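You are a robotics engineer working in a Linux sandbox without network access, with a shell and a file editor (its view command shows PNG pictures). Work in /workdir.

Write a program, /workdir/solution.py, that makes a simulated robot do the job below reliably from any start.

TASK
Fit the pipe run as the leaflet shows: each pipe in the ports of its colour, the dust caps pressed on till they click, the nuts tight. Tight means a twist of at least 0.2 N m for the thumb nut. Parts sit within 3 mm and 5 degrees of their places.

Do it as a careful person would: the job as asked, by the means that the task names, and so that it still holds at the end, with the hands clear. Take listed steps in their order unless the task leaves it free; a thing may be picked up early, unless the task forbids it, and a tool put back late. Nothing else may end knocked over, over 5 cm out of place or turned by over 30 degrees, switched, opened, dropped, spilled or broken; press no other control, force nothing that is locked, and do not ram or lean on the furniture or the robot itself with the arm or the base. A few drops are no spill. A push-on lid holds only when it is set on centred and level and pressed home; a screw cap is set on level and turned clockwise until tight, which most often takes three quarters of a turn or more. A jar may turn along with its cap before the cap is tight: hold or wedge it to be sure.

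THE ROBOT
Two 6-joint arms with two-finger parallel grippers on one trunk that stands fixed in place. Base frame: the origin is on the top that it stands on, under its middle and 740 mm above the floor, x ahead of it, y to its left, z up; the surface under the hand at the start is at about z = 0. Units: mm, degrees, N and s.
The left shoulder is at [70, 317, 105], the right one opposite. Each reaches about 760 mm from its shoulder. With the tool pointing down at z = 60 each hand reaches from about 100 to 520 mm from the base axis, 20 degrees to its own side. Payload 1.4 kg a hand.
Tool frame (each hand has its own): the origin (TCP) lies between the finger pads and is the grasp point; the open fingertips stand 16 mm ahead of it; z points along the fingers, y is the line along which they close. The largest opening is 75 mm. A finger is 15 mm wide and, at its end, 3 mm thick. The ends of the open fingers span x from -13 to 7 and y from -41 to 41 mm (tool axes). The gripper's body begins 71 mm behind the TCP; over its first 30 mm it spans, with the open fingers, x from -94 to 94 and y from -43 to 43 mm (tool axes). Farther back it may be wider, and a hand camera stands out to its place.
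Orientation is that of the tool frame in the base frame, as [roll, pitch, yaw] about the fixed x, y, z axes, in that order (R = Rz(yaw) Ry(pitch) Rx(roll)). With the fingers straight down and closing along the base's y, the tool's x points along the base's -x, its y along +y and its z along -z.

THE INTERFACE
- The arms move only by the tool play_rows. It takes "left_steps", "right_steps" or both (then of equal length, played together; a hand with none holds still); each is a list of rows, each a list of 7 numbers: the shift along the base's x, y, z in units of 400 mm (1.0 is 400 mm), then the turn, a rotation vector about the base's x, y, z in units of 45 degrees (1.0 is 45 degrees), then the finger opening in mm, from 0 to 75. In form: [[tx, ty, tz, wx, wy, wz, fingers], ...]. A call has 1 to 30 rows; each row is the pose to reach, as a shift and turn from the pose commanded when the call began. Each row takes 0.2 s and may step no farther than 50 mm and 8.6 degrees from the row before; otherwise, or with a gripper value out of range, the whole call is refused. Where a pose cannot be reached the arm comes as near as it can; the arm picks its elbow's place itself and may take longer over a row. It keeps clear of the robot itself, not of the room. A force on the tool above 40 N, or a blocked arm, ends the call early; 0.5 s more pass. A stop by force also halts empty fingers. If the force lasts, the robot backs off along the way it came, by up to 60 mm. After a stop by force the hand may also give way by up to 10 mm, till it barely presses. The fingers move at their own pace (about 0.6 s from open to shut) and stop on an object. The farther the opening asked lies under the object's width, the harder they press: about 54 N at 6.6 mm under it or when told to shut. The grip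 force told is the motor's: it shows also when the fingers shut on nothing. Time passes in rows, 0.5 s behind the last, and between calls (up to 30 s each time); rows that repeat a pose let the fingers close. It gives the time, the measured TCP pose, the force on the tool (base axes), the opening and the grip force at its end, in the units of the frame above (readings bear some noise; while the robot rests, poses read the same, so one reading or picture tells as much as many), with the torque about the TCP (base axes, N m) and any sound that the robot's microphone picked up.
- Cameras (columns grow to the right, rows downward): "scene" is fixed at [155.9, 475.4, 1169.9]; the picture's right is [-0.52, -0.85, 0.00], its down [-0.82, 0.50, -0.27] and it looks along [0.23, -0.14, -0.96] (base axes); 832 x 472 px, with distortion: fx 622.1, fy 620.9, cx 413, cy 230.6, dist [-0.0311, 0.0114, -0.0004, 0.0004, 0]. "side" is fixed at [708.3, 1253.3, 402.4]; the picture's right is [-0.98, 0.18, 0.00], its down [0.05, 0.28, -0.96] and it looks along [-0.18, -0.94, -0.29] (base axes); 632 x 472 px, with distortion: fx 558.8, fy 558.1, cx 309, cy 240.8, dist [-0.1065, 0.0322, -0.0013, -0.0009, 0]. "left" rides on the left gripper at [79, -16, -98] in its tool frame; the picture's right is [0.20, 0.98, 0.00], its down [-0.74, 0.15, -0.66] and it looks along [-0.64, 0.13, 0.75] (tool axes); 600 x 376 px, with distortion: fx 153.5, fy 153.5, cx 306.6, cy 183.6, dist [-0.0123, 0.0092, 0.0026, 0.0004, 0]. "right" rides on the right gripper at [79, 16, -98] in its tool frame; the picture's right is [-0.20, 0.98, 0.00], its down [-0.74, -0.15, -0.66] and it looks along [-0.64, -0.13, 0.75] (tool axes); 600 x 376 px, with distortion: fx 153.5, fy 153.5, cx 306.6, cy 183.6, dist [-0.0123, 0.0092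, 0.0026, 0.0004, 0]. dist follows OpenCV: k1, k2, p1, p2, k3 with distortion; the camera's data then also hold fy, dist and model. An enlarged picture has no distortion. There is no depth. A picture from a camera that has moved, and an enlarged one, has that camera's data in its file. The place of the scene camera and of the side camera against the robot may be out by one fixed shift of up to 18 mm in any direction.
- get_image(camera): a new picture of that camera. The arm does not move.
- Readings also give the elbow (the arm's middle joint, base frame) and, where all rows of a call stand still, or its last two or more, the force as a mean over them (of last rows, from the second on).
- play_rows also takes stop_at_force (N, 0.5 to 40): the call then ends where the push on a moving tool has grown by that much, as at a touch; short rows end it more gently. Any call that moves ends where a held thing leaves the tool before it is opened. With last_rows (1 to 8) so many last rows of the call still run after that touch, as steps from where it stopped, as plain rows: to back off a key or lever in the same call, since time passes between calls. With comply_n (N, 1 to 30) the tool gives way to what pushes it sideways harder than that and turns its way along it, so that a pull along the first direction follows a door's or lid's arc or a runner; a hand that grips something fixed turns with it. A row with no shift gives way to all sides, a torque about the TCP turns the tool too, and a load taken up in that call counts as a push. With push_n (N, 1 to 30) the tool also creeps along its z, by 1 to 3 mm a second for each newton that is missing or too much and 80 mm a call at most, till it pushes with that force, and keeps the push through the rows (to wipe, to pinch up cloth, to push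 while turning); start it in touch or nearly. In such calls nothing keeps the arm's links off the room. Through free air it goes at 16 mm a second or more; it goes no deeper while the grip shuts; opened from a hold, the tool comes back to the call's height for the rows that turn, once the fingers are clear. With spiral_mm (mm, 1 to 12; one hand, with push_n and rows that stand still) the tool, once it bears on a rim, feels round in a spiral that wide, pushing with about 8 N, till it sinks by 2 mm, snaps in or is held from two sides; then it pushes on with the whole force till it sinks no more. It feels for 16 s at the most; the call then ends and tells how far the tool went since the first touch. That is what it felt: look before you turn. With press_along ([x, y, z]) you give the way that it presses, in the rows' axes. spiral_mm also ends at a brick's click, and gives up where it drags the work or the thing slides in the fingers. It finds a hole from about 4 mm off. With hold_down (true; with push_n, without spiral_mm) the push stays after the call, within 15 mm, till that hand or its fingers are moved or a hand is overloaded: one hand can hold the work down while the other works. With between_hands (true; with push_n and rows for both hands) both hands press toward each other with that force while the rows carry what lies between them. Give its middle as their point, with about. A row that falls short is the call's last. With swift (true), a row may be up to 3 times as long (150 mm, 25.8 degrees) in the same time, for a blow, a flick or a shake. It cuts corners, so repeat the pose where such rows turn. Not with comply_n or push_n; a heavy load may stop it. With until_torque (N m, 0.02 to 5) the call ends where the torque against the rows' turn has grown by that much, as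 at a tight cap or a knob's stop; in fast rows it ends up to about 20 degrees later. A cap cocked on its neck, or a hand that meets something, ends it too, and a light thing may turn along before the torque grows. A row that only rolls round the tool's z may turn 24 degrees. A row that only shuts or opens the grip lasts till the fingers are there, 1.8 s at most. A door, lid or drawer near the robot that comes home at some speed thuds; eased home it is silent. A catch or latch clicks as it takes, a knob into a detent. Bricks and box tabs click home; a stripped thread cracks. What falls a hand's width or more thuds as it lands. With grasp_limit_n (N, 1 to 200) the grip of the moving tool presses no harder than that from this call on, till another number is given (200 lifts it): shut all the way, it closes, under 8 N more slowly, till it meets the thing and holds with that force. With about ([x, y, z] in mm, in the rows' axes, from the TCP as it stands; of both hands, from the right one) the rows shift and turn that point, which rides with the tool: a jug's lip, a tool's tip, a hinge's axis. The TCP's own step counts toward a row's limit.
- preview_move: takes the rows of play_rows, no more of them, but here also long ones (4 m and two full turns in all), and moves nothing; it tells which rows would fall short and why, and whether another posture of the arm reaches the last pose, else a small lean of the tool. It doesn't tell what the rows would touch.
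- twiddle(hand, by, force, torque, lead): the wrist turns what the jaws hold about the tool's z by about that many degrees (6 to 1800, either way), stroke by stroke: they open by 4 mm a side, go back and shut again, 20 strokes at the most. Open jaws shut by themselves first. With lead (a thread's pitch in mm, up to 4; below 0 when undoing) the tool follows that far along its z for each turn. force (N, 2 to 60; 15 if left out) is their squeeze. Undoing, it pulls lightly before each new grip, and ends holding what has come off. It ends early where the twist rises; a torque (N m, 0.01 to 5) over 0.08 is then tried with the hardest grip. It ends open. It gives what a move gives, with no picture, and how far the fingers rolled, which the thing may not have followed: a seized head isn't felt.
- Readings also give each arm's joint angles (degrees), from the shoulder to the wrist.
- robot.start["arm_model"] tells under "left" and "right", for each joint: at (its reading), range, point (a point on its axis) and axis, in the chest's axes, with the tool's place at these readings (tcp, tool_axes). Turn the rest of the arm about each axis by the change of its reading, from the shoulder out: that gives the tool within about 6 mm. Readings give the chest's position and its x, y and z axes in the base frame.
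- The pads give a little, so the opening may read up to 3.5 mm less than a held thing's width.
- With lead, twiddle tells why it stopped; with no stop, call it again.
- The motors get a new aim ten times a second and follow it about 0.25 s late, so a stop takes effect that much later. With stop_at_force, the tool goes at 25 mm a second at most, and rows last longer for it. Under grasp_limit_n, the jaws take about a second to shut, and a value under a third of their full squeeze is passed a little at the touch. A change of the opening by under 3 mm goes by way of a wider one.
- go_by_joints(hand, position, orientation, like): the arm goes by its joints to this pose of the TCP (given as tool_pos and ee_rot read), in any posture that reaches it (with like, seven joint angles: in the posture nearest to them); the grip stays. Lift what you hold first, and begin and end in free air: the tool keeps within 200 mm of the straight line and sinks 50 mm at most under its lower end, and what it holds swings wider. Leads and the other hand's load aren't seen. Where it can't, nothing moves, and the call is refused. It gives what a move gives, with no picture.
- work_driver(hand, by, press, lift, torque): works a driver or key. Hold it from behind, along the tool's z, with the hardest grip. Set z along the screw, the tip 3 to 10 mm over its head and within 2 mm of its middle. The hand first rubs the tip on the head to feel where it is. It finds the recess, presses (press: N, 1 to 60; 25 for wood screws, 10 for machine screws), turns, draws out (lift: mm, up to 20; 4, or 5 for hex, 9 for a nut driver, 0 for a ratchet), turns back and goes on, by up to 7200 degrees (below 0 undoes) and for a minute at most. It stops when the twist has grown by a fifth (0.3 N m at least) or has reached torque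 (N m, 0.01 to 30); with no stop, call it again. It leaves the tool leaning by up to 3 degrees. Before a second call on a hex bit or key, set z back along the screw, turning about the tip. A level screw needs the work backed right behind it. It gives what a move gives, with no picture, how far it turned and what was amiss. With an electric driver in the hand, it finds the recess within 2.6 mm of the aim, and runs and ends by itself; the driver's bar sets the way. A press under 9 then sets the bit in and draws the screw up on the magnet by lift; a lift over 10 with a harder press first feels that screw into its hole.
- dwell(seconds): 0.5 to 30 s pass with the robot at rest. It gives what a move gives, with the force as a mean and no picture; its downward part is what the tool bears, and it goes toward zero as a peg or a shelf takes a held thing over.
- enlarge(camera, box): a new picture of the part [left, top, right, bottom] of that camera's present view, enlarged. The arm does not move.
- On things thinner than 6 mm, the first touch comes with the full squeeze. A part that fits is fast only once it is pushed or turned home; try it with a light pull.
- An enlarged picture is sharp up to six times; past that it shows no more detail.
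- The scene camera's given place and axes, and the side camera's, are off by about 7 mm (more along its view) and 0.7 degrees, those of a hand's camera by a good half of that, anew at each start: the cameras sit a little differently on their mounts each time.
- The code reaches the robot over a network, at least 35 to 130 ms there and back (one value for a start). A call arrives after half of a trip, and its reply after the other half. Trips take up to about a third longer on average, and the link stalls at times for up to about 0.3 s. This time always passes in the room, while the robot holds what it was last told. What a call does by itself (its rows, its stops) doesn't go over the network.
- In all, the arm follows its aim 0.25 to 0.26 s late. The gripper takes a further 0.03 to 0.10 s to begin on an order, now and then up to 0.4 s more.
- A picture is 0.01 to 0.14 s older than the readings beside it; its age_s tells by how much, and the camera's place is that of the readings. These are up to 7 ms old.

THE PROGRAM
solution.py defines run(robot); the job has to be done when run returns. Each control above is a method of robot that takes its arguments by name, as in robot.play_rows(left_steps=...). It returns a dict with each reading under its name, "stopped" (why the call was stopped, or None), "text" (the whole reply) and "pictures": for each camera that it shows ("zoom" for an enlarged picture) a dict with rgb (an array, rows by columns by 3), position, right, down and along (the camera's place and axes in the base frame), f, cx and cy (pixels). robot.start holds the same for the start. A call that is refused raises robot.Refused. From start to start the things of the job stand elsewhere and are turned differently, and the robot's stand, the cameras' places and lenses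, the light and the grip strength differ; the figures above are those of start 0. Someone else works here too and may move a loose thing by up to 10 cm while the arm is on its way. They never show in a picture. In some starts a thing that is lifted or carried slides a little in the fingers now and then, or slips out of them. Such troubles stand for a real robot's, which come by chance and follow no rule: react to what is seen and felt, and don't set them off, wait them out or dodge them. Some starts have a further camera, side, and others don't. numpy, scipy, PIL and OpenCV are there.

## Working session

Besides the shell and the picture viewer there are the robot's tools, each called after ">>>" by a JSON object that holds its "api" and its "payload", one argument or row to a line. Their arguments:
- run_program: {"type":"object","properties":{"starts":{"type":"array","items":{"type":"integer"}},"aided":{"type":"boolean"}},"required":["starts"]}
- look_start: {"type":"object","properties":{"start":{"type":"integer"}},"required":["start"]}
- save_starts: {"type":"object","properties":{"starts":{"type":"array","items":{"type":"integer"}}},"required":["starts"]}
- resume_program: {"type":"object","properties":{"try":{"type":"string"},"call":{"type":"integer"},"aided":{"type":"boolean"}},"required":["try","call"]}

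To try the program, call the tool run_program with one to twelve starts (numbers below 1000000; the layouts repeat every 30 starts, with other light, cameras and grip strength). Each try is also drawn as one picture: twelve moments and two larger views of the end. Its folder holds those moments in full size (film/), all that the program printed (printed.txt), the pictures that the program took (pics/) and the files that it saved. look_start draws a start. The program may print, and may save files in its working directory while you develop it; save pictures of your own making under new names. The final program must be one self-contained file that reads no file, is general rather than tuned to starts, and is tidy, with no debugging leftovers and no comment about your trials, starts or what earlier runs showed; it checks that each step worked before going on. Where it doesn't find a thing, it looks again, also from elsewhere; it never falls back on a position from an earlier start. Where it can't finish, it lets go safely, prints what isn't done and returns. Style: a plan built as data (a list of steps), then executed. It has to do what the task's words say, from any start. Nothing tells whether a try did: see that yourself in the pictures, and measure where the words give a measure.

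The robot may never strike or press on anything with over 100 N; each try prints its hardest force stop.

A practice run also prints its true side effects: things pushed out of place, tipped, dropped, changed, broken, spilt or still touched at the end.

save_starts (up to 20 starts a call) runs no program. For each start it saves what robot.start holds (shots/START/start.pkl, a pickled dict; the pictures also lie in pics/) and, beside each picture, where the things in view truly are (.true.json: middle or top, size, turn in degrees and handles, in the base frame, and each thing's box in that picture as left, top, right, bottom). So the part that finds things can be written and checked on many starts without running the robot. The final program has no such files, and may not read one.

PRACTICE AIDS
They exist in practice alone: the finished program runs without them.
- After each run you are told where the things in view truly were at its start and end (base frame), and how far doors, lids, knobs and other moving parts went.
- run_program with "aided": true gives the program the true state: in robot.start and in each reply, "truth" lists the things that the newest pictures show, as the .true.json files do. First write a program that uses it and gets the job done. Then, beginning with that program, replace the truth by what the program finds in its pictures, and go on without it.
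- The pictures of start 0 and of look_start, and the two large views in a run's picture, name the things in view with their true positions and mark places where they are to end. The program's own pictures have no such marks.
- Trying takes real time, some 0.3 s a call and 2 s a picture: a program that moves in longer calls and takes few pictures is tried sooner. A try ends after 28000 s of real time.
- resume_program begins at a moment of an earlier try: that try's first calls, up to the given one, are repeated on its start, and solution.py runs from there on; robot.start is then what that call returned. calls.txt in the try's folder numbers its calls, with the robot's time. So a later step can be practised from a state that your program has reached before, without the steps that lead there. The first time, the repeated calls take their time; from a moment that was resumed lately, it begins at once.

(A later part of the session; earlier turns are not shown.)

```bash
cd /workdir && cat src/a_geom.py src/b_vision.py
```

```text
from functools import lru_cache

import cv2
import numpy as np
from scipy import ndimage
from scipy.sparse.csgraph import dijkstra
from scipy.spatial import ConvexHull
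from scipy.spatial.transform import Rotation

UP = np.array([0.0, 0.0, 1.0])


# ---------------------------------------------------------------- geometry

def unit(v):
    v = np.asarray(v, float)
    return v / np.maximum(np.linalg.norm(v, axis=-1, keepdims=True), 1e-9)


def turn(vector):
    """Rotation matrix of a rotation vector in degrees."""
    return cv2.Rodrigues(np.radians(np.asarray(vector, float)))[0]


def turn_of(R):
    """Rotation vector of a rotation matrix, in degrees."""
    return Rotation.from_matrix(R).as_rotvec(degrees=True)


def pose(p=(0, 0, 0), R=None):
    T = np.eye(4)
    T[:3, 3] = p
    if R is not None:
        T[:3, :3] = R
    return T


def flat_pose(x, y, z, yaw):
    return pose((x, y, z), turn((0, 0, yaw)))


def inv(T):
    return pose(-T[:3, :3].T @ T[:3, 3], T[:3, :3].T)


def place(T, points):
    return np.asarray(points, float) @ T[:3, :3].T + T[:3, 3]


def nudge(d):
    """The pose of a small shift (mm) and turn (degrees)."""
    return pose(d[:3], turn(d[3:6]))


def nudge_of(T):
    return np.r_[T[:3, 3], turn_of(T[:3, :3])]


def shifted(T, by):
    """The pose moved in the frame that it is given in."""
    return pose(by) @ T


def backed(T, by):
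    """The tool's pose, or each of a stack of them, drawn back along its fingers."""
    return T @ pose((0, 0, -by))


def raised(T, by):
    return shifted(T, by * UP)


def yaw_of(T):
    return np.degrees(np.arctan2(T[1, 0], T[0, 0]))


def tilt_of(T):
    return np.degrees(np.arccos(np.clip(T[2, 2], -1, 1)))


def wrap(angle, period=360.0):
    return (angle + period / 2) % period - period / 2


# ---------------------------------------------------------------- the arms' kinematics

SIDE = {"left": 1.0, "right": -1.0}
UPPER_ARM, FOREARM, FOREARM_BEND, WRIST_LINK = 264.0, 252.24, 13.76, 74.0
SHOULDER_OUT, SHOULDER_UP = 20.0, 105.0
TCP_FROM_WRIST = np.array([44.0, 0.0, 166.3])
TOOL_DOWN = np.diag([-1.0, 1.0, -1.0])
JOINT_LOW = np.array([-148.0, -88.0, 2.0, -88.0, -88.0, -118.0])
JOINT_HIGH = np.array([148.0, 118.0, 175.0, 88.0, 88.0, 118.0])


def arm_foot(hand):
    return np.array([60.0, 300.0 * SIDE[hand], 0.0])


def joints_of(hand, reading):
    """Six joint angles with the same sense for both arms."""
    a, s = reading, -SIDE[hand]
    return np.array([s * a[0], a[1], a[3], a[4], s * (90.0 - a[5]), -s * a[6]])


def chain(hand, q):
    """The tool's pose, and each joint's place and axis."""
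    R = turn((0, 0, q[0]))
    side = R[:, 1]
    shoulder = arm_foot(hand) + R @ (SHOULDER_OUT, 0.0, SHOULDER_UP)
    elbow = shoulder + R @ turn((0, q[1], 0)) @ (0.0, 0.0, UPPER_ARM)
    knuckle = elbow + R @ turn((0, q[1] + q[2] - FOREARM_BEND, 0)) @ (0.0, 0.0, FOREARM)
    R = R @ turn((0, q[1] + q[2] + q[3] - 180.0, 0))
    wrist = knuckle - WRIST_LINK * R[:, 2]
    swing = R[:, 0]
    R = R @ turn((q[4], 0, 0))
    roll = R[:, 2]
    R = R @ turn((0, 0, q[5])) @ TOOL_DOWN
    places = np.array([arm_foot(hand), shoulder, elbow, knuckle, wrist, wrist])
    return pose(wrist + R @ TCP_FROM_WRIST, R), places, np.array([UP, side, side, side, swing, roll])


def forward(hand, q):
    return chain(hand, q)[0]


def inverse(hand, T):
    """Joint angles for one tool pose or a stack of them, elbow up; not a number where the arm is too short."""
    R = T[..., :3, :3] @ TOOL_DOWN
    w = T[..., :3, 3] - T[..., :3, :3] @ TCP_FROM_WRIST - arm_foot(hand)
    base = np.arctan2(w[..., 1], w[..., 0])
    c, s = np.cos(base)[..., None], np.sin(base)[..., None]
    ahead, side = c * R[..., 0, :] + s * R[..., 1, :], c * R[..., 1, :] - s * R[..., 0, :]
    swing, roll = np.arcsin(np.clip(-side[..., 2], -1, 1)), np.arctan2(side[..., 0], side[..., 1])
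    pitch = np.arctan2(ahead[..., 2], R[..., 2, 2])
    out = np.hypot(w[..., 0], w[..., 1]) + WRIST_LINK * np.sin(pitch) - SHOULDER_OUT
    up = w[..., 2] + WRIST_LINK * np.cos(pitch) - SHOULDER_UP
    cosine = (out ** 2 + up ** 2 - UPPER_ARM ** 2 - FOREARM ** 2) / (2 * UPPER_ARM * FOREARM)
    bend = np.arccos(np.where(np.abs(cosine) > 1, np.nan, cosine))
    lean = np.arctan2(out, up) - np.arctan2(FOREARM * np.sin(bend), UPPER_ARM + FOREARM * cosine)
    elbow = bend + np.radians(FOREARM_BEND)
    return np.degrees(np.stack([base, lean, elbow, pitch + np.pi - lean - elbow, swing, roll], -1))


def joint_room(q):
    """Degrees left to the nearest limit, a straight elbow or a wrist swung right over; -99 where out of reach."""
    return np.nan_to_num(np.minimum(q - JOINT_LOW - (0, 0, 20, 0, 10, 0), JOINT_HIGH - q - (0, 0, 0, 0, 10, 0)).min(-1), nan=-99)


def weight_torques(q):
    """About what the arm's own weight loads each joint with, in N m."""
    lean, forearm = np.radians(q[..., 1]), np.radians(q[..., 1] + q[..., 2] - FOREARM_BEND)
    pitch, swing = np.radians(q[..., 1] + q[..., 2] + q[..., 3] - 180), np.radians(q[..., 4])
    wrist = -(1.0 + 0.6 * np.cos(swing)) * np.sin(pitch)
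    elbow = wrist + 5.1 * np.sin(forearm)
    return np.stack([0 * lean, elbow + 7.9 * np.sin(lean), elbow, wrist, -0.6 * np.sin(swing) * np.cos(pitch), 0 * lean], -1)


def jacobian(hand, q):
    """Shift (mm) and turn (degrees) of the tool, in base axes, for one degree of each joint."""
    T, places, axes = chain(hand, q)
    return np.vstack([np.radians(np.cross(axes, T[:3, 3] - places)).T, axes.T])


# ---------------------------------------------------------------- pictures

TABLE_RGB = np.array([196.0, 154.0, 112.0])


def colour_features(rgb):
    """Lightness and two opponent colours, in which contrast depends little on the light."""
    root = np.log(np.asarray(rgb, np.float32) + np.float32(25.0))
    r, g, b = root[..., 0], root[..., 1], root[..., 2]
    return np.stack([(r + g + b) / 3, 1.5 * (r - g), 1.2 * ((r + g) / 2 - b)], -1).astype(np.float32)


def likeness(rgb, colour):
    """How nearly each pixel has this colour, from 0 to 1. A colour far from the bench's counts in shade and glare too."""
    features, colour, best = colour_features(rgb), np.asarray(colour, float), 0.0
    vivid = np.ptp(colour) > 70 and np.linalg.norm((colour_features(colour) - colour_features(TABLE_RGB))[1:]) > 0.5
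    for shade in (colour, 0.55 * colour, 0.8 * colour + 60) if vivid else (colour,):
        wanted = colour_features(shade)
        chroma = min(0.075 + 0.2 * np.linalg.norm(wanted[1:]), 0.5 * np.linalg.norm((wanted - colour_features(TABLE_RGB))[1:]))
        off = (features - wanted) / np.float32([0.27, chroma, chroma])
        best = np.maximum(best, np.exp(-0.25 * (off ** 2).sum(-1) ** 2))
    return best


class Picture:
    def __init__(self, data):
        self.rgb = np.asarray(data["rgb"])
        self.size = np.array(self.rgb.shape[1::-1])
        self.focal = np.array([data["f"], data.get("fy", data["f"])])
        self.centre = np.array([data["cx"], data["cy"]]) - 0.5
        self.dist = np.asarray(data.get("dist", np.zeros(5)), float)
        axes = np.array([data["right"], data["down"], data["along"]]).T
        self.given = pose(data["position"], Rotation.from_matrix(axes).as_matrix())
        self.features = colour_features(self.rgb)
        self.slopes = {}

    def pixels(self, points):
        """Pixels of points in the camera's frame; far outside for those out of view."""
        depth = points[..., 2]
        x, y = points[..., 0] / np.maximum(depth, 1e-3), points[..., 1] / np.maximum(depth, 1e-3)
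        r2 = x * x + y * y
        if self.dist.any():
            k1, k2, p1, p2, k3 = self.dist
            s = np.minimum(r2, 7.0)
            gain = 1 + s * (k1 + s * (k2 + s * k3))
            x, y = x * gain + 2 * p1 * x * y + p2 * (s + 2 * x * x), y * gain + p1 * (s + 2 * y * y) + 2 * p2 * x * y
        uv = np.stack([x, y], -1) * self.focal + self.centre
        return np.where(((depth > 1) & (r2 < 9))[..., None], uv, -1e4)

    def rays(self, uv):
        K = np.array([[self.focal[0], 0, self.centre[0]], [0, self.focal[1], self.centre[1]], [0, 0, 1]])
        xy = cv2.undistortPoints(np.asarray(uv, float).reshape(-1, 1, 2), K, self.dist).reshape(-1, 2)
        return np.c_[xy, np.ones(len(xy))]

    def inside(self, uv, margin=2.0):
        return ((uv >= margin) & (uv <= self.size - 1 - margin)).all(-1)

    def white_gain(self):
        """The gain that gives the bench's wood its usual colour, or None where too little of it shows."""
        rgb = self.rgb[::4, ::4].reshape(-1, 3) + 1.0
        warm, deep = rgb[:, 0] / rgb[:, 1], rgb[:, 1] / rgb[:, 2]
        wood = (warm > 1.12) & (warm < 1.48) & (deep > 1.18) & (deep < 1.7) & (rgb[:, 0] > 90)
        return TABLE_RGB / np.median(rgb[wood], 0) if wood.mean() > 0.12 else None

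    def uncovered(self, camera, scene):
        """A mask of the pixels on which none of a list of (solids, pose) shows."""
        mask = np.ones(self.rgb.shape[:2], np.float32)
        for solids, T in scene:
            view = inv(camera) @ T
            for solid in solids:
                uv = self.pixels(place(view, solid.outline(inv(view)[:3, 3])[0]))
                uv = uv[uv[:, 0] > -9e3]
                if len(uv) > 2:
                    cv2.fillConvexPoly(mask, cv2.convexHull(uv.round().astype(np.int32)), 0)
        return cv2.erode(mask, np.ones((3, 3)))

    def slope(self, blur):
        """Gradients of the features, scaled so that a sharp step reads as its height."""
        blur = 1.2 * 1.5 ** round(np.log(max(blur, 1.2) / 1.2) / np.log(1.5))
        if blur not in self.slopes:
            soft = cv2.GaussianBlur(self.features, (0, 0), blur)
            gain = 2.5 * np.hypot(blur, 1.0) / 8
            self.slopes[blur] = [cv2.Sobel(soft, cv2.CV_32F, a, 1 - a, scale=gain) for a in (1, 0)]
        return self.slopes[blur]


def sample(image, uv):
    """The image's values at an array of pixels that has two leading axes."""
    uv = uv.astype(np.float32)
    return cv2.remap(image, uv[..., 0], uv[..., 1], cv2.INTER_LINEAR, borderMode=cv2.BORDER_CONSTANT)


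# ---------------------------------------------------------------- solids

class Solid:
    """A convex piece of one colour. Its edges count in a fit by their trust, which may vary along them.

    rough is how far the real edges may lie from the model's; shade how much darker its sides look than its top."""

    def __init__(self, colour, trust, rough=0.6, shade=0.28):
        self.colour, self.rough, self.shade = colour, rough, shade
        self.trust = trust if callable(trust) else lambda points: np.full(len(points), float(trust))


class Hull(Solid):
    def __init__(self, corners, colour=None, trust=0.0):
        super().__init__(colour, trust)
        self.corners = np.asarray(corners, float)
        hull = ConvexHull(self.corners)
        self.planes = np.unique(hull.equations.round(6), axis=0)
        self.middle = self.corners.mean(0)
        self.reach = np.linalg.norm(self.corners - self.middle, axis=1).max()
        on = np.abs(self.corners @ self.planes[:, :3].T + self.planes[:, 3]) < 1e-3
        points, tangents = [], []
        for i, j in zip(*np.nonzero(np.triu(on.astype(int) @ on.T >= 2, 1))):
            a, b = self.corners[i], self.corners[j]
            count = max(int(np.linalg.norm(b - a) / 1.5), 1)
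            points.append(a + np.outer((np.arange(count) + 0.5) / count, b - a))
            tangents.append(np.tile(unit(b - a), (count, 1)))
        self.edges = np.vstack(points), np.vstack(tangents)

    def outline(self, eye):
        return self.edges

    def hit(self, eye, rays):
        """How far along each ray it is met, and the normal there."""
        speed = rays @ self.planes[:, :3].T
        with np.errstate(divide="ignore", invalid="ignore"):
            t = -(self.planes[:, :3] @ eye + self.planes[:, 3]) / speed
        entry = np.where(speed < 0, t, -np.inf)
        near, far = entry.max(1), np.where(speed >= 0, t, np.inf).min(1)
        return np.where((near < far) & (near > 0), near, np.inf), self.planes[entry.argmax(1), :3]

    def bounds(self):
        """Pose, half sizes and roundness of the box or cylinder that stands for it as an obstacle."""
        low, high = self.corners.min(0), self.corners.max(0)
        return pose((low + high) / 2), (high - low) / 2, False


def box(xs, ys, zs, colour=None, trust=0.0):
    return Hull([(x, y, z) for x in xs for y in ys for z in zs], colour, trust)


class Rod(Solid):
    """A cylinder from a to b. Only the listed ends (0 for a, 1 for b) show a rim."""

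    def __init__(self, a, b, radius, colour=None, trust=0.0, rims=(0, 1), **finish):
        super().__init__(colour, trust, **finish)
        self.a, self.b, self.radius, self.rims = np.asarray(a, float), np.asarray(b, float), radius, rims
        self.length, self.axis = np.linalg.norm(self.b - self.a), unit(self.b - self.a)
        self.middle, self.reach = (self.a + self.b) / 2, np.hypot(radius, self.length / 2)

    def outline(self, eye):
        away = eye - self.a - self.axis * ((eye - self.a) @ self.axis) + 1e-6
        u = unit(away)
        v = np.cross(self.axis, u)
        angle = np.linspace(0, 2 * np.pi, int(max(24, 6 * self.radius)), endpoint=False)[:, None]
        points = [(self.a, self.b)[end] + self.radius * (u * np.cos(angle) + v * np.sin(angle)) for end in self.rims]
        tangents = [v * np.cos(angle) - u * np.sin(angle) for _ in self.rims]
        cosine = min(self.radius / np.linalg.norm(away), 1.0)
        along = self.a + np.outer(np.arange(0.75, self.length - 0.5, 1.0), self.axis)
        for sign in (-1, 1):
            points.append(along + self.radius * (u * cosine + sign * v * np.sqrt(1 - cosine ** 2)))
            tangents.append(np.tile(self.axis, (len(along), 1)))
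        return np.vstack(points), np.vstack(tangents)

    def hit(self, eye, rays):
        start, speed = (eye - self.a) @ self.axis, rays @ self.axis
        o, d = eye - self.a - start * self.axis, rays - np.outer(speed, self.axis)
        a, b = (d * d).sum(1) + 1e-12, d @ o
        square = b * b - a * (o @ o - self.radius ** 2)
        root = np.sqrt(np.maximum(square, 0))
        ends = (np.array([[0.0], [self.length]]) - start) / np.where(np.abs(speed) < 1e-9, 1e-9, speed)
        wall = (-b - root) / a
        near, far = np.maximum(wall, ends.min(0)), np.minimum((-b + root) / a, ends.max(0))
        normal = np.where((wall > ends.min(0))[:, None], (o + d * wall[:, None]) / self.radius,
                          -np.sign(speed)[:, None] * self.axis)
        return np.where((square > 0) & (near < far) & (near > 0), near, np.inf), normal

    def bounds(self):
        across = unit(np.cross(self.axis, np.eye(3)[np.abs(self.axis).argmin()]))
        axes = np.c_[across, np.cross(self.axis, across), self.axis]
        return pose(self.middle, axes), np.array([self.radius, self.radius, self.length / 2]), True


def post(x, y, low, high, radius, colour=None, trust=0.0, rims=(0, 1), **finish):
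    return Rod((x, y, low), (x, y, high), radius, colour, trust, rims, **finish)


def cast(scene, eye, rays):
    """Distance and expected features (not a number where unknown) along unit rays into a list of (solids, pose)."""
    with np.errstate(divide="ignore"):
        depth = np.where(rays[:, 2] < 0, -eye[2] / rays[:, 2], np.inf)
    rgb = np.where(np.isfinite(depth)[:, None], TABLE_RGB, np.nan)
    for solids, T in scene:
        local_eye, local_rays = place(inv(T), eye), rays @ T[:3, :3]
        for solid in solids:
            to = solid.middle - local_eye
            near = np.nonzero(to @ to - (local_rays @ to) ** 2 < solid.reach ** 2)[0]
            if len(near):
                t, normal = solid.hit(local_eye, local_rays[near])
                first = t < depth[near]
                depth[near[first]] = t[first]
                light = 1 - solid.shade * (1 - normal[first] @ T[2, :3])
                rgb[near[first]] = np.nan if solid.colour is None else np.outer(light, solid.colour)
    return depth, colour_features(rgb)


# ---------------------------------------------------------------- fitting a model to pictures

FINEST = 1.0


class Edges:
    """The edges of a body that one picture should show, with the contrast expected across each."""

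    def __init__(self, picture, camera, solids, T, others, spacing=5.0):
        self.picture, self.view = picture, inv(camera)
        eye = camera[:3, 3]
        parts = [(s, *s.outline(place(inv(T), eye))) for s in solids]
        points, tangents = np.vstack([p[1] for p in parts]), np.vstack([p[2] for p in parts])
        trust = np.concatenate([p[0].trust(p[1]) for p in parts])
        rough = np.concatenate([np.full(len(p[1]), p[0].rough) for p in parts])
        uv = picture.pixels(place(self.view @ T, points))
        keep = (trust > 0) & picture.inside(uv, 3)
        points, tangents, trust, rough, uv = points[keep], tangents[keep], trust[keep], rough[keep], uv[keep]
        world = place(T, points)
        distance = np.linalg.norm(world - eye, axis=1)
        rays = (world - eye) / distance[:, None]
        along = unit(picture.pixels(place(self.view @ T, points + 0.05 * tangents)) - uv)
        normal = np.c_[along[:, 1], -along[:, 0]]
        across = unit(np.cross(tangents @ T[:3, :3].T, rays))
        across *= np.sign(((picture.pixels(place(self.view, world + 0.05 * across)) - uv) * normal).sum(1))[:, None]
        gap = np.maximum(0.6, 1.2 * distance / picture.focal[0])[:, None]
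        scene = [(solids, T)] + list(others)
        beside = np.vstack([unit(world + k * across - eye) for k in (-0.03, 0.03, -gap, gap)])
        depth, colour = cast(scene, eye, beside)
        depth, colour = depth.reshape(4, -1), colour.reshape(4, -1, 3)
        seen = depth[:2].max(0) > distance - 0.6
        seen &= np.abs(((tangents @ T[:3, :3].T) * rays).sum(1)) < 0.97
        hidden = cast(others, eye, np.vstack([unit(world + k * across - eye) for k in (-2 * gap, 2 * gap)]))[0]
        seen &= hidden.reshape(2, -1).min(0) > distance - 12
        contrast = colour[3] - colour[2]
        strength = np.linalg.norm(contrast, axis=1)
        seen &= ~(strength < 0.08)
        index = np.nonzero(seen)[0]
        cell = np.c_[uv[index] // spacing, np.round(2 * np.abs(normal[index, 0]))]
        index = index[np.unique(cell, axis=0, return_index=True)[1]] if len(index) else index
        self.points, self.normal, self.known = points[index], normal[index], np.isfinite(strength[index])
        self.contrast = np.nan_to_num(unit(contrast[index])).astype(np.float32)
        self.trust = trust[index] * np.where(self.known, np.clip(np.nan_to_num(strength[index]) / 0.4, 0.3, 1), 0.5)
        self.rough = rough[index] * picture.focal[0] / distance[index]
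        self.finest = max(1.5, FINEST * np.median(self.rough)) if len(index) else 1.5

    def project(self, T):
        """Pixels of the edge points, and how they move with a nudge of the body in its own frame."""
        M = self.view @ T
        uv = self.picture.pixels(place(M, self.points))
        moves = [(self.picture.pixels(place(M @ step, self.points)) - uv) / 0.01 for step in SMALL_NUDGES]
        return uv, np.clip(np.stack(moves, -1), -500, 500)

    def response(self, uv, blur, rows=slice(None)):
        """How strongly the picture shows each expected edge at these pixels (edges by candidates)."""
        gx, gy = self.picture.slope(blur)
        n = self.normal[rows, None, :].astype(np.float32)
        sx, sy = sample(gx, uv), sample(gy, uv)
        g, lateral = sx * n[..., :1] + sy * n[..., 1:], sx * n[..., 1:] - sy * n[..., :1]
        size = np.linalg.norm(g, axis=-1)
        signed = (g * self.contrast[rows, None, :]).sum(-1)
        value = np.where(self.known[rows, None], signed - 0.3 * (size - np.abs(signed)), size)
        return np.maximum(value - 0.5 * np.linalg.norm(lateral, axis=-1), 0)


SMALL_NUDGES = [nudge(0.01 * row) for row in np.eye(6)]


def firmness(response):
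    return response ** 2 / (response ** 2 + 0.12 ** 2)


class Fit:
    def __init__(self, T, info, support, count):
        self.pose, self.info, self.support, self.count = T, info, support, count


def coarse_search(edges, T, root, keep):
    """The few nudges within about three sigmas at which the pictures show the edges best."""
    views = [(e, *e.project(T)) for e in edges]
    A = np.vstack([(J @ root).reshape(-1, 6) for _, _, J in views])
    _, spread, directions = np.linalg.svd(A / np.sqrt(len(A) / 2), full_matrices=False)
    step = max(1.5, spread[0] / 4, (spread[:3].prod() / 25) ** (1 / 3), spread[3] / 1.5)
    axes = [np.arange(-int(3 * s / step), int(3 * s / step) + 1) * step / s for s in spread[:3]]
    grid = np.stack(np.meshgrid(*axes, indexing="ij"), -1)
    nudges = grid.reshape(-1, 3) @ directions[:3] @ root.T
    score, weight = np.zeros(len(nudges)), 0.0
    stride = max(1, len(A) // 500)
    for e, uv, J in views:
        rows = slice(None, None, stride)
        found = e.response(uv[rows, None, :] + np.einsum("nik,ck->nci", J[rows], nudges), 0.7 * step, rows)
        score += e.trust[rows] @ (found / (found + 0.25))
        weight += e.trust[rows].sum()
    score = score.reshape(grid.shape[:3]) / weight * (1 - 0.012 * (grid ** 2).sum(-1))
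    peaks = np.nonzero((score == ndimage.maximum_filter(score, 3)).ravel() & (score.ravel() >= 0.7 * score.max()))[0]
    return nudges[peaks[np.argsort(-score.ravel()[peaks])[:keep]]], step


def refine(edges, T, guess, prior, reach):
    """Draws the model's edges onto the nearest ones in the pictures, looking ever less far (in pixels) for them."""
    for _ in range(12):
        H, b, support, weight = np.zeros((6, 6)), np.zeros(6), 0.0, 0.0
        for e in edges:
            width = max(reach, e.finest)
            offsets = np.linspace(-2.5, 2.5, 21) * width
            uv, J = e.project(T)
            found = e.response(uv[:, None, :] + e.normal[:, None, :] * offsets[:, None], width / 2)
            peak = (found[:, 1:-1] >= found[:, :-2]) & (found[:, 1:-1] > found[:, 2:])
            merit = peak * found[:, 1:-1] / (found[:, 1:-1] + 0.25) * np.exp(-0.25 * (offsets[1:-1] / width) ** 2)
            k, rows = merit.argmax(1) + 1, np.arange(len(uv))
            low, top, high = found[rows, k - 1], found[rows, k], found[rows, k + 1]
            miss = offsets[k] + 0.25 * width * np.clip(0.5 * (high - low) / (2 * top - low - high + 1e-6), -1, 1)
            w = e.trust * firmness(top) * (merit.max(1) > 0) / (1 + (miss / (0.8 * width)) ** 2) ** 2
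            row = np.einsum("ni,nik->nk", e.normal, J)
            precision = w / (1.0 + e.rough ** 2) / max(1.0, 0.75 * width / e.finest)
            H += row.T @ (row * precision[:, None])
            b += row.T @ (precision * miss)
            support, weight = support + w.sum(), weight + e.trust.sum()
        step = np.linalg.solve(H + prior, b - prior @ nudge_of(inv(guess) @ T))
        T = T @ nudge(step)
        if reach <= 1.5 and step @ H @ step < 0.05:
            break
        reach *= 0.7
    return Fit(T, H, support / weight, weight)


def fit_body(pictures, camera, solids, guess, spread, others=(), tries=3, spacing=5.0, start=None):
    """A body's pose from pictures by one camera. spread is the guess's covariance, as a nudge in its own frame.

    With start, a pose that already lies about right in the pictures, there is no search."""
    def visible(T):
        edges = [Edges(p, camera, solids, T, others, spacing) for p in pictures]
        return [e for e in edges if len(e.points) > 3]

    def merit(fit):
        off = nudge_of(inv(guess) @ fit.pose)
        return fit.support * min(1.0, fit.count / 15) - 0.004 * off @ prior @ off

    edges, prior = visible(guess if start is None else start), np.linalg.inv(spread)
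    if not edges:
        return Fit(guess, np.zeros((6, 6)), 0.0, 0.0)
    if start is not None:
        return refine(edges, start, guess, prior, 3.0)
    starts, step = coarse_search(edges, guess, np.linalg.cholesky(spread), tries)
    fits = []
    for first in starts:
        fit = refine(edges, guess @ nudge(first), guess, prior, 1.5 * step)
        again = visible(fit.pose)
        fits.append(refine(again, fit.pose, guess, prior, 2.0) if again else fit)
    return max(fits, key=merit)


def spread_of(*sigmas):
    return np.diag(np.square(np.asarray(sigmas, float)))


def carry_over(T):
    """Turns a nudge in the frame T into the same motion as a nudge in the frame that T is given in."""
    R, (x, y, z) = T[:3, :3], np.radians(T[:3, 3])
    return np.block([[R, np.array([[0, -z, y], [z, 0, -x], [-y, x, 0]]) @ R], [np.zeros((3, 3)), R]])


# ---------------------------------------------------------------- finding a coloured shape on the bench

def match_pattern(pictures, masks, camera, gain, kind, count):
    """Up to count upright poses at which the kind's colour shows within its outline and not around it, best first."""
    inner, outer, step = kind.inner, kind.outer, kind.grain
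    ticks = np.arange(-720.0, 720.0, step)
    x, y = np.meshgrid(ticks + camera[0, 3], ticks + camera[1, 3])
    level = place(inv(camera), np.stack([x, y, 0 * x + kind.sight], -1))
    plan = np.max([sample(likeness(p.rgb * gain, kind.colour) * mask, p.pixels(level)) for p, mask in zip(pictures, masks)], 0)
    seeds = np.argwhere(cv2.dilate(plan, np.ones((5, 5)))[::2, ::2] > 0.5)[:, ::-1] * 2.0
    if not len(seeds):
        return []
    seeds = seeds[::1 + len(seeds) // 8000]
    yaws = np.arange(0.0, 180.0, 180.0 if kind.round else 4.0)
    plan, scores = cv2.blur(plan, (2, 2)), []
    for yaw in yaws:
        R = turn((0, 0, yaw))[:2, :2] / step
        within, around = (sample(plan, seeds[:, None] + 0.5 + points @ R.T).mean(1) for points in (inner, outer))
        scores.append(within - 0.8 * around)
    best, score, found = np.argmax(scores, 0), np.max(scores, 0), []
    while len(found) < count and score.max() > 0.3:
        k = score.argmax()
        T = flat_pose(*(seeds[k] * step + ticks[0] + camera[:2, 3]), kind.stand, yaws[best[k]])
        found.append(T)
        offset = np.abs((seeds - seeds[k]) * step @ T[:2, :2])
        score[(offset < np.abs(outer).max(0)).all(1)] = 0
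    return found
```

```bash
cd /workdir && cat src/c_models.py src/d_world.py
```

```text
# ---------------------------------------------------------------- what the things look like

RGB = {"red": (190, 68, 62), "yellow": (216, 180, 54), "blue": (62, 87, 156), "green": (60, 132, 76),
       "purple": (123, 74, 146), "grey": (122, 120, 119), "plate": (136, 149, 84), "dark": (50, 50, 50),
       "black": (62, 59, 58), "brown": (134, 88, 58), "cream": (218, 208, 182), "cap": (190, 56, 52),
       "nut": (190, 185, 180), "brass": (130, 92, 40), "finger": (55, 53, 50), "tray": (203, 197, 186),
       "paper": (225, 218, 200)}

PLATE_TOP, PORT_TOP, PORT_FLOOR, NIPPLE_TOP, PEDESTAL_TOP, STUD_TOP = 12.0, 33.0, 18.0, 45.3, 39.0, 106.5
PORTS = {"red": (105.0, -30.0), "yellow": (105.0, 0.0), "blue": (105.0, 30.0),
         "green": (148.0, -15.0), "purple": (148.0, 15.0)}
NIPPLE, STUD = (148.0, 61.0), (45.0, 56.0)
BLOCK_HEIGHT = {"black": 18.0, "brown": 24.0, "cream": 16.0}
LOWER_GROOVES, UPPER_GROOVES = (-30.0, 0.0, 30.0), (-15.0, 15.0)
GROOVES = {"black": ((), LOWER_GROOVES), "brown": (LOWER_GROOVES, UPPER_GROOVES), "cream": (UPPER_GROOVES, ())}
PIPE_RADIUS, BEND = 6.0, 18.0


def base_solids():
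    solids = [box((-180, 180), (-95, 95), (0, PLATE_TOP), RGB["plate"], lambda p: 0.5 * (p[:, 2] > 11.9))]
    for end in (-1, 1):
        solids.append(box((end * 88, end * 168), (-78, 78), (PLATE_TOP, PORT_TOP), RGB["grey"],
                          lambda p: 1.0 * (p[:, 2] > PLATE_TOP + 0.1)))
        solids.append(box((end * 34, end * 56), (-68, 68), (PLATE_TOP, PEDESTAL_TOP), RGB["plate"],
                          lambda p: 0.5 * (p[:, 2] > PLATE_TOP + 0.1)))
        for colour, (x, y) in PORTS.items():
            solids.append(post(end * x, y, PORT_TOP, PORT_TOP + 0.3, 12.0, RGB[colour], 2.0, rims=(1,)))
            solids.append(post(end * x, y, PORT_TOP, PORT_TOP + 0.35, 6.8, RGB["dark"], 1.0, rims=(1,)))
        for side in (-1, 1):
            solids.append(post(end * NIPPLE[0], side * NIPPLE[1], PORT_TOP, NIPPLE_TOP, 6.0, RGB["brass"],
                               lambda p: 0.7 * (p[:, 2] < NIPPLE_TOP - 3), (0,)))
            solids.append(post(end * STUD[0], side * STUD[1], PEDESTAL_TOP, STUD_TOP, 4.0, None, 0.5, ()))
    return solids


def block_solids(colour):
    """The long side runs along x, with the origin in the middle of the underside."""
    height = BLOCK_HEIGHT[colour]

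    def trust(p):
        grooved = np.zeros(len(p), bool)
        for level, grooves in zip((0.0, height), GROOVES[colour]):
            for x in grooves:
                grooved |= (np.abs(p[:, 0] - x) < 7) & (np.abs(p[:, 2] - level) < 0.1)
        return np.where(grooved, 0.0, np.where(p[:, 2] < 0.1, 0.6, 1.0))
    holes = [post(x, 0, height - 1, height + 0.05, 4.6, 0.45 * np.array(RGB[colour]), 1.5, (1,)) for x in (-STUD[1], STUD[1])]
    return [box((-68, 68), (-11, 11), (0, height), RGB[colour], trust)] + holes


def pipe_height(colour):
    return 39.0 if PORTS[colour][0] < 120 else 63.0


def pipe_bands(colour):
    half = PORTS[colour][0]
    return np.array([(-half + 20, -half + 44), (-26, 26), (half - 44, half - 20)])


def pipe_solids(colour):
    """The bar runs along x, with the origin in the middle of its axis and the legs below."""
    half, height = PORTS[colour][0], pipe_height(colour)
    marks = np.r_[BEND - half, pipe_bands(colour).ravel(), half - BEND]
    solids = []
    for k in range(7):
        band = k % 2 == 1
        solids.append(Rod((marks[k], 0, 0), (marks[k + 1], 0, 0), PIPE_RADIUS - 0.1,
                          RGB[colour] if band else None, 1.5 if band else 0.8, (0, 1) if band else ()))
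    for end in (-1, 1):
        arc = [(end * (half - BEND + BEND * np.sin(a)), 0, BEND * (np.cos(a) - 1)) for a in np.linspace(0, np.pi / 2, 5)]
        solids += [Rod(a, b, PIPE_RADIUS, None, 0.8, ()) for a, b in zip(arc, arc[1:])]
        solids.append(post(end * half, 0, -height, -BEND, PIPE_RADIUS, None, 1.2, (0,)))
    return solids


def cap_solids():
    return [post(0, 0, 0, 18, 8.9, RGB["cap"], 1.0)]


def nut_solids():
    return [post(0, 0, 19.5, 20, 13.1, RGB["nut"], 0.6, (1,)), post(0, 0, 0, 19.5, 13.0, None, 0.3, (0,)),
            post(0, 0, 19, 20.05, 4.25, RGB["dark"], 2.0, (1,))]


# Cuts through a finger: tool z, x of its back edge, and y of its inner and outer face beyond half the opening.
FINGER = np.array([(16.0, -4.4, 0.0, 2.75), (14.0, -6.4, 0.0, 3.1), (-11.2, -29.6, 0.7, 7.45),
                   (-46.0, -57.4, 3.1, 22.0), (-58.0, -94.0, 3.5, 28.0)])
FINGER_FRONT = 7.0


@lru_cache(64)
def gripper_solids(opening):
    """The fingers and the gripper's body in the tool's frame."""
    solids = [box((-94, 12), (-55, 55), (-90, -58), RGB["finger"]), post(-44, 0, -170, -90, 34, RGB["finger"])]
    for side in (-1, 1):
        for cuts in (FINGER[:3], FINGER[2:4], FINGER[3:]):
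            corners = [(x, side * (y + opening / 2), z) for z, back, *faces in cuts for x in (back, FINGER_FRONT) for y in faces]
            solids.append(Hull(corners, RGB["finger"], lambda p: 1.0 * (p[:, 2] > 0) + 0.5 * (p[:, 2] > -10) + 0.3 * (p[:, 2] > -35)))
    return solids


def gripper_balls(hand, opening):
    """Balls (x, y, z, radius) on the fingers, the gripper's body and its camera, in the tool's frame."""
    balls = []
    for z in np.r_[16:-12:-4, -12:-59:-7.5]:
        back, inner, outer = (np.interp(-z, -FINGER[:, 0], FINGER[:, k]) for k in (1, 2, 3))
        cut = [(x, outer) for x in np.linspace(back, FINGER_FRONT, 2 + int((FINGER_FRONT - back) / 7))]
        cut += [(back, inner), (FINGER_FRONT, inner)]
        balls += [(x, side * (y + opening / 2), z, 0.5 + max(0.0, -z) / 25) for x, y in cut for side in (-1, 1)]
    wide = max(50.0, opening / 2 + 24)
    balls += [(x, y, -68, 10) for x in np.linspace(-88, 6, 9) for y in np.linspace(-wide, wide, 9)]
    balls += [(-44, 0, z, 52) for z in (-112, -140)] + [(x, -16 * SIDE[hand], -116, 12) for x in (15, 35, 55)]
    return np.array(balls + [(86, -17 * SIDE[hand], -106, 26)], float)


def camera_mount(hand):
    s = SIDE[hand]
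    axes = np.array([[0.203 * s, -0.7385, -0.6431], [0.9792, 0.153 * s, 0.1332 * s], [0.0, -0.6567, 0.7541]])
    return pose((78.7, -16.3 * s, -98.4), Rotation.from_matrix(axes).as_matrix())


def lattice(xs, ys):
    return np.array([(x, y) for x in xs for y in ys], float)


def ring(radius, count=12):
    angles = np.linspace(0, 2 * np.pi, count, endpoint=False)
    return radius * np.c_[np.cos(angles), np.sin(angles)]


def grip(x, z, lean=0.0, roll=0.0, pad=9.0):
    """The tool's pose with this point of a part between its pads, leaning about the closing line and the part's x."""
    return pose((x, 0, z), turn((roll, 0, 0)) @ turn((0, lean, 0)) @ TOOL_DOWN) @ pose((0, 0, -pad))


class Kind:
    """A sort of thing: its solids, the pattern by which it is spotted from above, and how it may be held.

    The pattern is seen at the height sight: the colour shows at the points inner and not at the points outer.
    stand is the height of its origin when it stands upright. tips are the points that lead the way into its seat."""

    def __init__(self, name, solids, colour=None, inner=(), outer=(), sight=0.0, grain=2.5,
                 stand=0.0, width=0.0, tips=(), grips=(), balls=()):
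        self.name, self.solids, self.colour = name, solids, colour
        self.inner, self.outer, self.sight, self.grain = inner, outer, sight, grain
        self.stand, self.width, self.tips, self.balls = stand, width, np.array(tips, float), np.array(balls, float)
        self.round = len(tips) == 1
        ends = np.array([place(T, [-half, half]) for T, half, _ in (solid.bounds() for solid in solids)]).reshape(-1, 3)
        self.low, self.high = ends.min(0), ends.max(0)
        self.turns = np.array([flat_pose(0, 0, 0, a) for a in range(0, 360, 10 if self.round else 180)])
        self.grips, self.grip_costs = np.array([g for g, _ in grips]), np.array([cost for _, cost in grips])
        self.square = np.array([stand > 0 or abs(g[2, 1]) < 0.01 for g in self.grips])

    def around(self, T, slack):
        """Points all over the box that holds a thing of this kind at this pose, with this much room to spare."""
        xs, ys, zs = (np.linspace(a - slack, b + slack, n) for a, b, n in zip(self.low, self.high, (9, 5, 2)))
        return place(T, [(x, y, z) for x in xs for y in ys for z in zs])

    def lifted(self, T, pattern):
        """Where the points of a pattern lie on a thing at this pose."""
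        return place(T, np.c_[pattern, np.full(len(pattern), self.sight - self.stand)])


def low_grips(tips_up, places, leans, roll=0.0):
    """Grips, each with a cost, on a part that lies on the bench, with the fingertips this far above its underside."""
    grips = []
    for lean in leans:
        corners = place(grip(0, 0, lean), [(FINGER_FRONT, 0, 16), (FINGER[0, 1], 0, 16)])
        grips += [(pose((0, 0, tips_up)) @ pose(R=turn((roll, 0, 0))) @ grip(x, -corners[:, 2].min(), lean),
                   abs(lean) / 8 + abs(x) / 20 + abs(roll) / 3) for x in places]
    return grips


def cap_kind():
    return Kind("dust cap", cap_solids(), RGB["cap"], np.vstack([ring(2, 4), ring(5, 6)]), ring(24), 10.0, width=18.0,
                tips=[(0, 0, 0)], grips=low_grips(4.5, [0], range(-32, 41, 4)), balls=[(0, 0, 9, 12)])


def nut_kind():
    return Kind("thumb nut", nut_solids(), RGB["nut"], ring(9), ring(29), 17.0, width=26.0,
                tips=[(0, 0, 0)], grips=low_grips(5.0, [0], range(-32, 41, 4)), balls=[(0, 0, 12, 15)])


def block_kind(colour):
    height, along = BLOCK_HEIGHT[colour], np.linspace(-60, 60, 13)
    outer = np.vstack([lattice(along, (-27, 27)), lattice((-84, 84), (-6, -3, 0, 3, 6))])
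    balls = [(x, y, z, 3) for x in np.linspace(-65, 65, 12) for y in (-8, 8) for z in (3, height - 3)]
    grips = low_grips(10.0 if height > 20 else 4.5, (0, -16, 16, -32, 32), range(-32, 41, 4))
    for roll in (-24, -16, -8, -1, 1, 8, 16, 24):
        grips += low_grips(max(height - 14, 4 + abs(roll) / 4), (0, -28, 28, -56, 56), range(-32, 41, 8), roll)
    return Kind(colour + " block", block_solids(colour), RGB[colour], lattice(along, (-5, 5)), outer, 0.6 * height,
                width=22.0, tips=[(-STUD[1], 0, 0), (STUD[1], 0, 0)], grips=grips, balls=balls)


def pipe_kind(colour):
    half, height = PORTS[colour][0], pipe_height(colour)
    bands = np.concatenate([np.linspace(a + 4, b - 4, 6) for a, b in pipe_bands(colour)])
    outer = np.vstack([lattice(bands, (-16, 16)), lattice((-42, -36, 36, 42), (-1, 0, 1))])
    balls = [(x, 0, 0, 7) for x in np.linspace(-half + 8, half - 8, 25)]
    balls += [(x, 0, z, 7) for x in (-half, half) for z in np.linspace(7 - height, -10, 6)]
    places = (-21, -8, -66, 8, -82) if half < 120 else (-78, -92, -21, -108, -124)
    grips = [(grip(x, 0, lean, roll, 7.0), k + abs(lean) / 10 + abs(roll) / 12) for k, x in enumerate(places)
             for lean in range(-32, 41, 8) for roll in range(-80, 81, 8)]
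    return Kind(colour + " pipe", pipe_solids(colour), RGB[colour], lattice(bands, (0,)), outer, height + 3, stand=height,
                width=2 * PIPE_RADIUS, tips=[(-half, 0, -height), (half, 0, -height)], grips=grips, balls=balls)


KINDS = {"cap": cap_kind(), "nut": nut_kind(), **{c: block_kind(c) for c in BLOCK_HEIGHT}, **{c: pipe_kind(c) for c in PORTS}}
FIXTURE = Kind("base plate", base_solids(), RGB["plate"],
               np.vstack([lattice((-70, -20, 0, 20, 70), (-75, -40, 0, 40, 75)), lattice((-165, -130, 130, 165), (-87, 87))]),
               np.vstack([lattice((-135, 135), (-45, 0, 45)), lattice((-140, -50, 50, 140), (-122, 122)), lattice((-205, 205), (-50, 50))]),
               PLATE_TOP + 4, 5.0)

# The workplace as it is laid out around the base plate, whose y points to the leaflet and the wall behind it.
TRAY = Kind("tray", [box((-92.5, 92.5), (-162, 162), (0, 16), RGB["tray"], lambda p: 1.0 * (p[:, 2] > 0.1))])
LEAFLET = Kind("leaflet", [box((-210, 210), (0, 3), (0, 297), RGB["paper"], 1.0), box((-205, 205), (4, 120), (40, 285))])
ROOM = Kind("room", [box((-1500, 1500), (392, 500), (0, 1200)), box((-1500, 1500), (365, 400), (380, 1200)),
                     box((740, 1400), (-110, 400), (0, 70)), box((870, 1400), (175, 400), (0, 280)),
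                     box((-1400, -700), (-200, 400), (0, 110))])
TRAY_PLACE, LEAFLET_PLACE = pose((-315, 35, 0)), pose((0, 182, 5), turn((-30.5, 0, 0)))
BENCH_AREA = lattice(np.arange(-580, 721, 20), np.arange(-320, 371, 20))


# ---------------------------------------------------------------- what is known of the scene

# What lies between an arm's readings and the truth, with the usual value and spread of each term.
FOOT, ZEROS, SAG, TIP, MOUNT, LOCAL = slice(0, 6), slice(6, 11), slice(11, 14), slice(14, 17), slice(17, 23), slice(23, 29)
ARM_TERMS = np.array([3, -3, -3, -0.15, -1, 0, 0, 0.3, 0, 0, 0, 0.055, 0.03, 0.3, -1, 0, -2, 1, 0, 3] + [0] * 9, float)
ARM_SPREAD = np.array([9, 5, 3.5, 0.4, 0.6, 0.5, 0.8, 0.8, 3, 2, 3.5, 0.03, 0.06, 0.15, 1.5, 1.5, 1.5,
                       5, 5, 5, 0.35, 0.35, 0.35, 1.0, 1.0, 1.0, 0.25, 0.25, 0.25])


def joint_errors(q, terms):
    shoulder, elbow, wrist = terms[SAG]
    return np.r_[0, terms[ZEROS]] + weight_torques(q) * (0, shoulder, elbow, wrist, wrist, 0)


def arm_ends(hand, terms):
    """The poses that go before and behind the nominal chain."""
    foot = arm_foot(hand)
    return pose(foot) @ nudge(terms[FOOT]) @ pose(-foot), pose(terms[TIP]) @ nudge(terms[LOCAL])


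class Thing:
    """Its pose is given in its parent: an arm's tool, another thing, or the bench for None."""

    def __init__(self, kind, T, parent=None):
        self.kind, self.pose, self.parent = kind, T, parent
        self.slot, self.fitted = None, False

    def where(self):
        return self.pose if self.parent is None else self.parent.where() @ self.pose


class Scene:
    """Keeps the things' poses and the arms' calibration, as one Kalman filter over all that the hand cameras see."""

    def __init__(self, arms):
        self.arms, self.things = arms, []
        for k, arm in enumerate(arms):
            arm.slot = slice(k * len(ARM_TERMS), (k + 1) * len(ARM_TERMS))
        self.cover = np.diag(np.tile(ARM_SPREAD ** 2, len(arms)))

    def put(self, thing, T, parent, spread):
        """Adds the thing, or forgets what was known of it, and gives it this pose."""
        if thing.slot is None:
            thing.slot = slice(len(self.cover), len(self.cover) + 6)
            self.cover = np.pad(self.cover, (0, 6))
        if thing not in self.things:
            self.things.append(thing)
        thing.pose, thing.parent = T, parent
        self.cover[thing.slot, :] = self.cover[:, thing.slot] = 0
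        self.cover[thing.slot, thing.slot] = spread
        return thing

    def loosen(self, thing, spread):
        self.cover[thing.slot, thing.slot] += spread

    def drop(self, thing):
        self.things.remove(thing)
        if thing.slot.stop == len(self.cover):
            self.cover, thing.slot = self.cover[:-6, :-6].copy(), None

    def drift(self, arm):
        """The part of the calibration that holds only nearby fades with the way gone since the last look."""
        gone = nudge_of(inv(arm.last_look) @ arm.where())
        keep = 0.95 * np.exp(-np.linalg.norm(gone[:3]) / 120 - np.linalg.norm(gone[3:]) / 25)
        local = np.arange(len(self.cover))[arm.slot][LOCAL]
        arm.terms[LOCAL] *= keep
        self.cover[local, :] *= keep
        self.cover[:, local] *= keep
        self.cover[local, local] += (1 - keep ** 2) * ARM_SPREAD[LOCAL] ** 2
        arm.last_look = arm.where()

    def sensitivity(self, arm, thing):
        """How the thing seems nudged, as this arm's camera sees it, by an error in each term of the filter."""
        H, back = np.zeros((6, len(self.cover))), inv(thing.where()) @ arm.camera()
        owners = [thing]
        while owners[-1].parent is not None:
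            owners.append(owners[-1].parent)
        for owner in owners:
            if isinstance(owner, Thing) and owner.slot is not None:
                H[:, owner.slot] = carry_over(inv(thing.where()) @ owner.where())
        for moved in self.arms:
            if moved is arm or moved in owners:
                for k in range(len(ARM_TERMS)):
                    moved.terms[k] += 0.01
                    H[:, moved.slot.start + k] = nudge_of(back @ inv(arm.camera()) @ thing.where()) / 0.01
                    moved.terms[k] -= 0.01
        return H

    def in_view(self, arm, but=None):
        """All else that is known, as a list of (solids, pose)."""
        others = [(t.kind.solids, t.where()) for t in self.things if t is not but and t.kind is not ROOM]
        return others + self.robot_solids(arm) * (but is None or but.kind.name != "fingers")

    def robot_solids(self, arm, q=None):
        """The whole robot as a list of (solids, pose), with this arm at the readings q if they are given."""
        return [(POLE, np.eye(4))] + [part for each in self.arms for part in each.solids(q if each is arm else None)]

    def measure(self, arm, thing, pictures, start=None):
        H = self.sensitivity(arm, thing)
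        spread = H @ self.cover @ H.T + spread_of(0.02, 0.02, 0.02, 0.005, 0.005, 0.005)
        fit = fit_body(pictures, arm.camera(), thing.kind.solids, thing.where(), spread, self.in_view(arm, thing), start=start)
        fit.sensitivity, fit.spread = H, spread
        return fit

    def accept(self, arm, thing, fit):
        seen = inv(arm.camera()) @ fit.pose
        gain = self.cover @ fit.sensitivity.T @ np.linalg.inv(fit.spread)
        for _ in range(3):
            change = gain @ nudge_of(inv(thing.where()) @ arm.camera() @ seen)
            for each in self.arms:
                each.terms += change[each.slot]
            for each in self.things:
                each.pose = each.pose @ nudge(change[each.slot])
        left = np.linalg.inv(np.linalg.inv(fit.spread) + 0.3 * fit.info)
        self.cover -= gain @ (fit.spread - left) @ gain.T
        self.cover = (self.cover + self.cover.T) / 2
```

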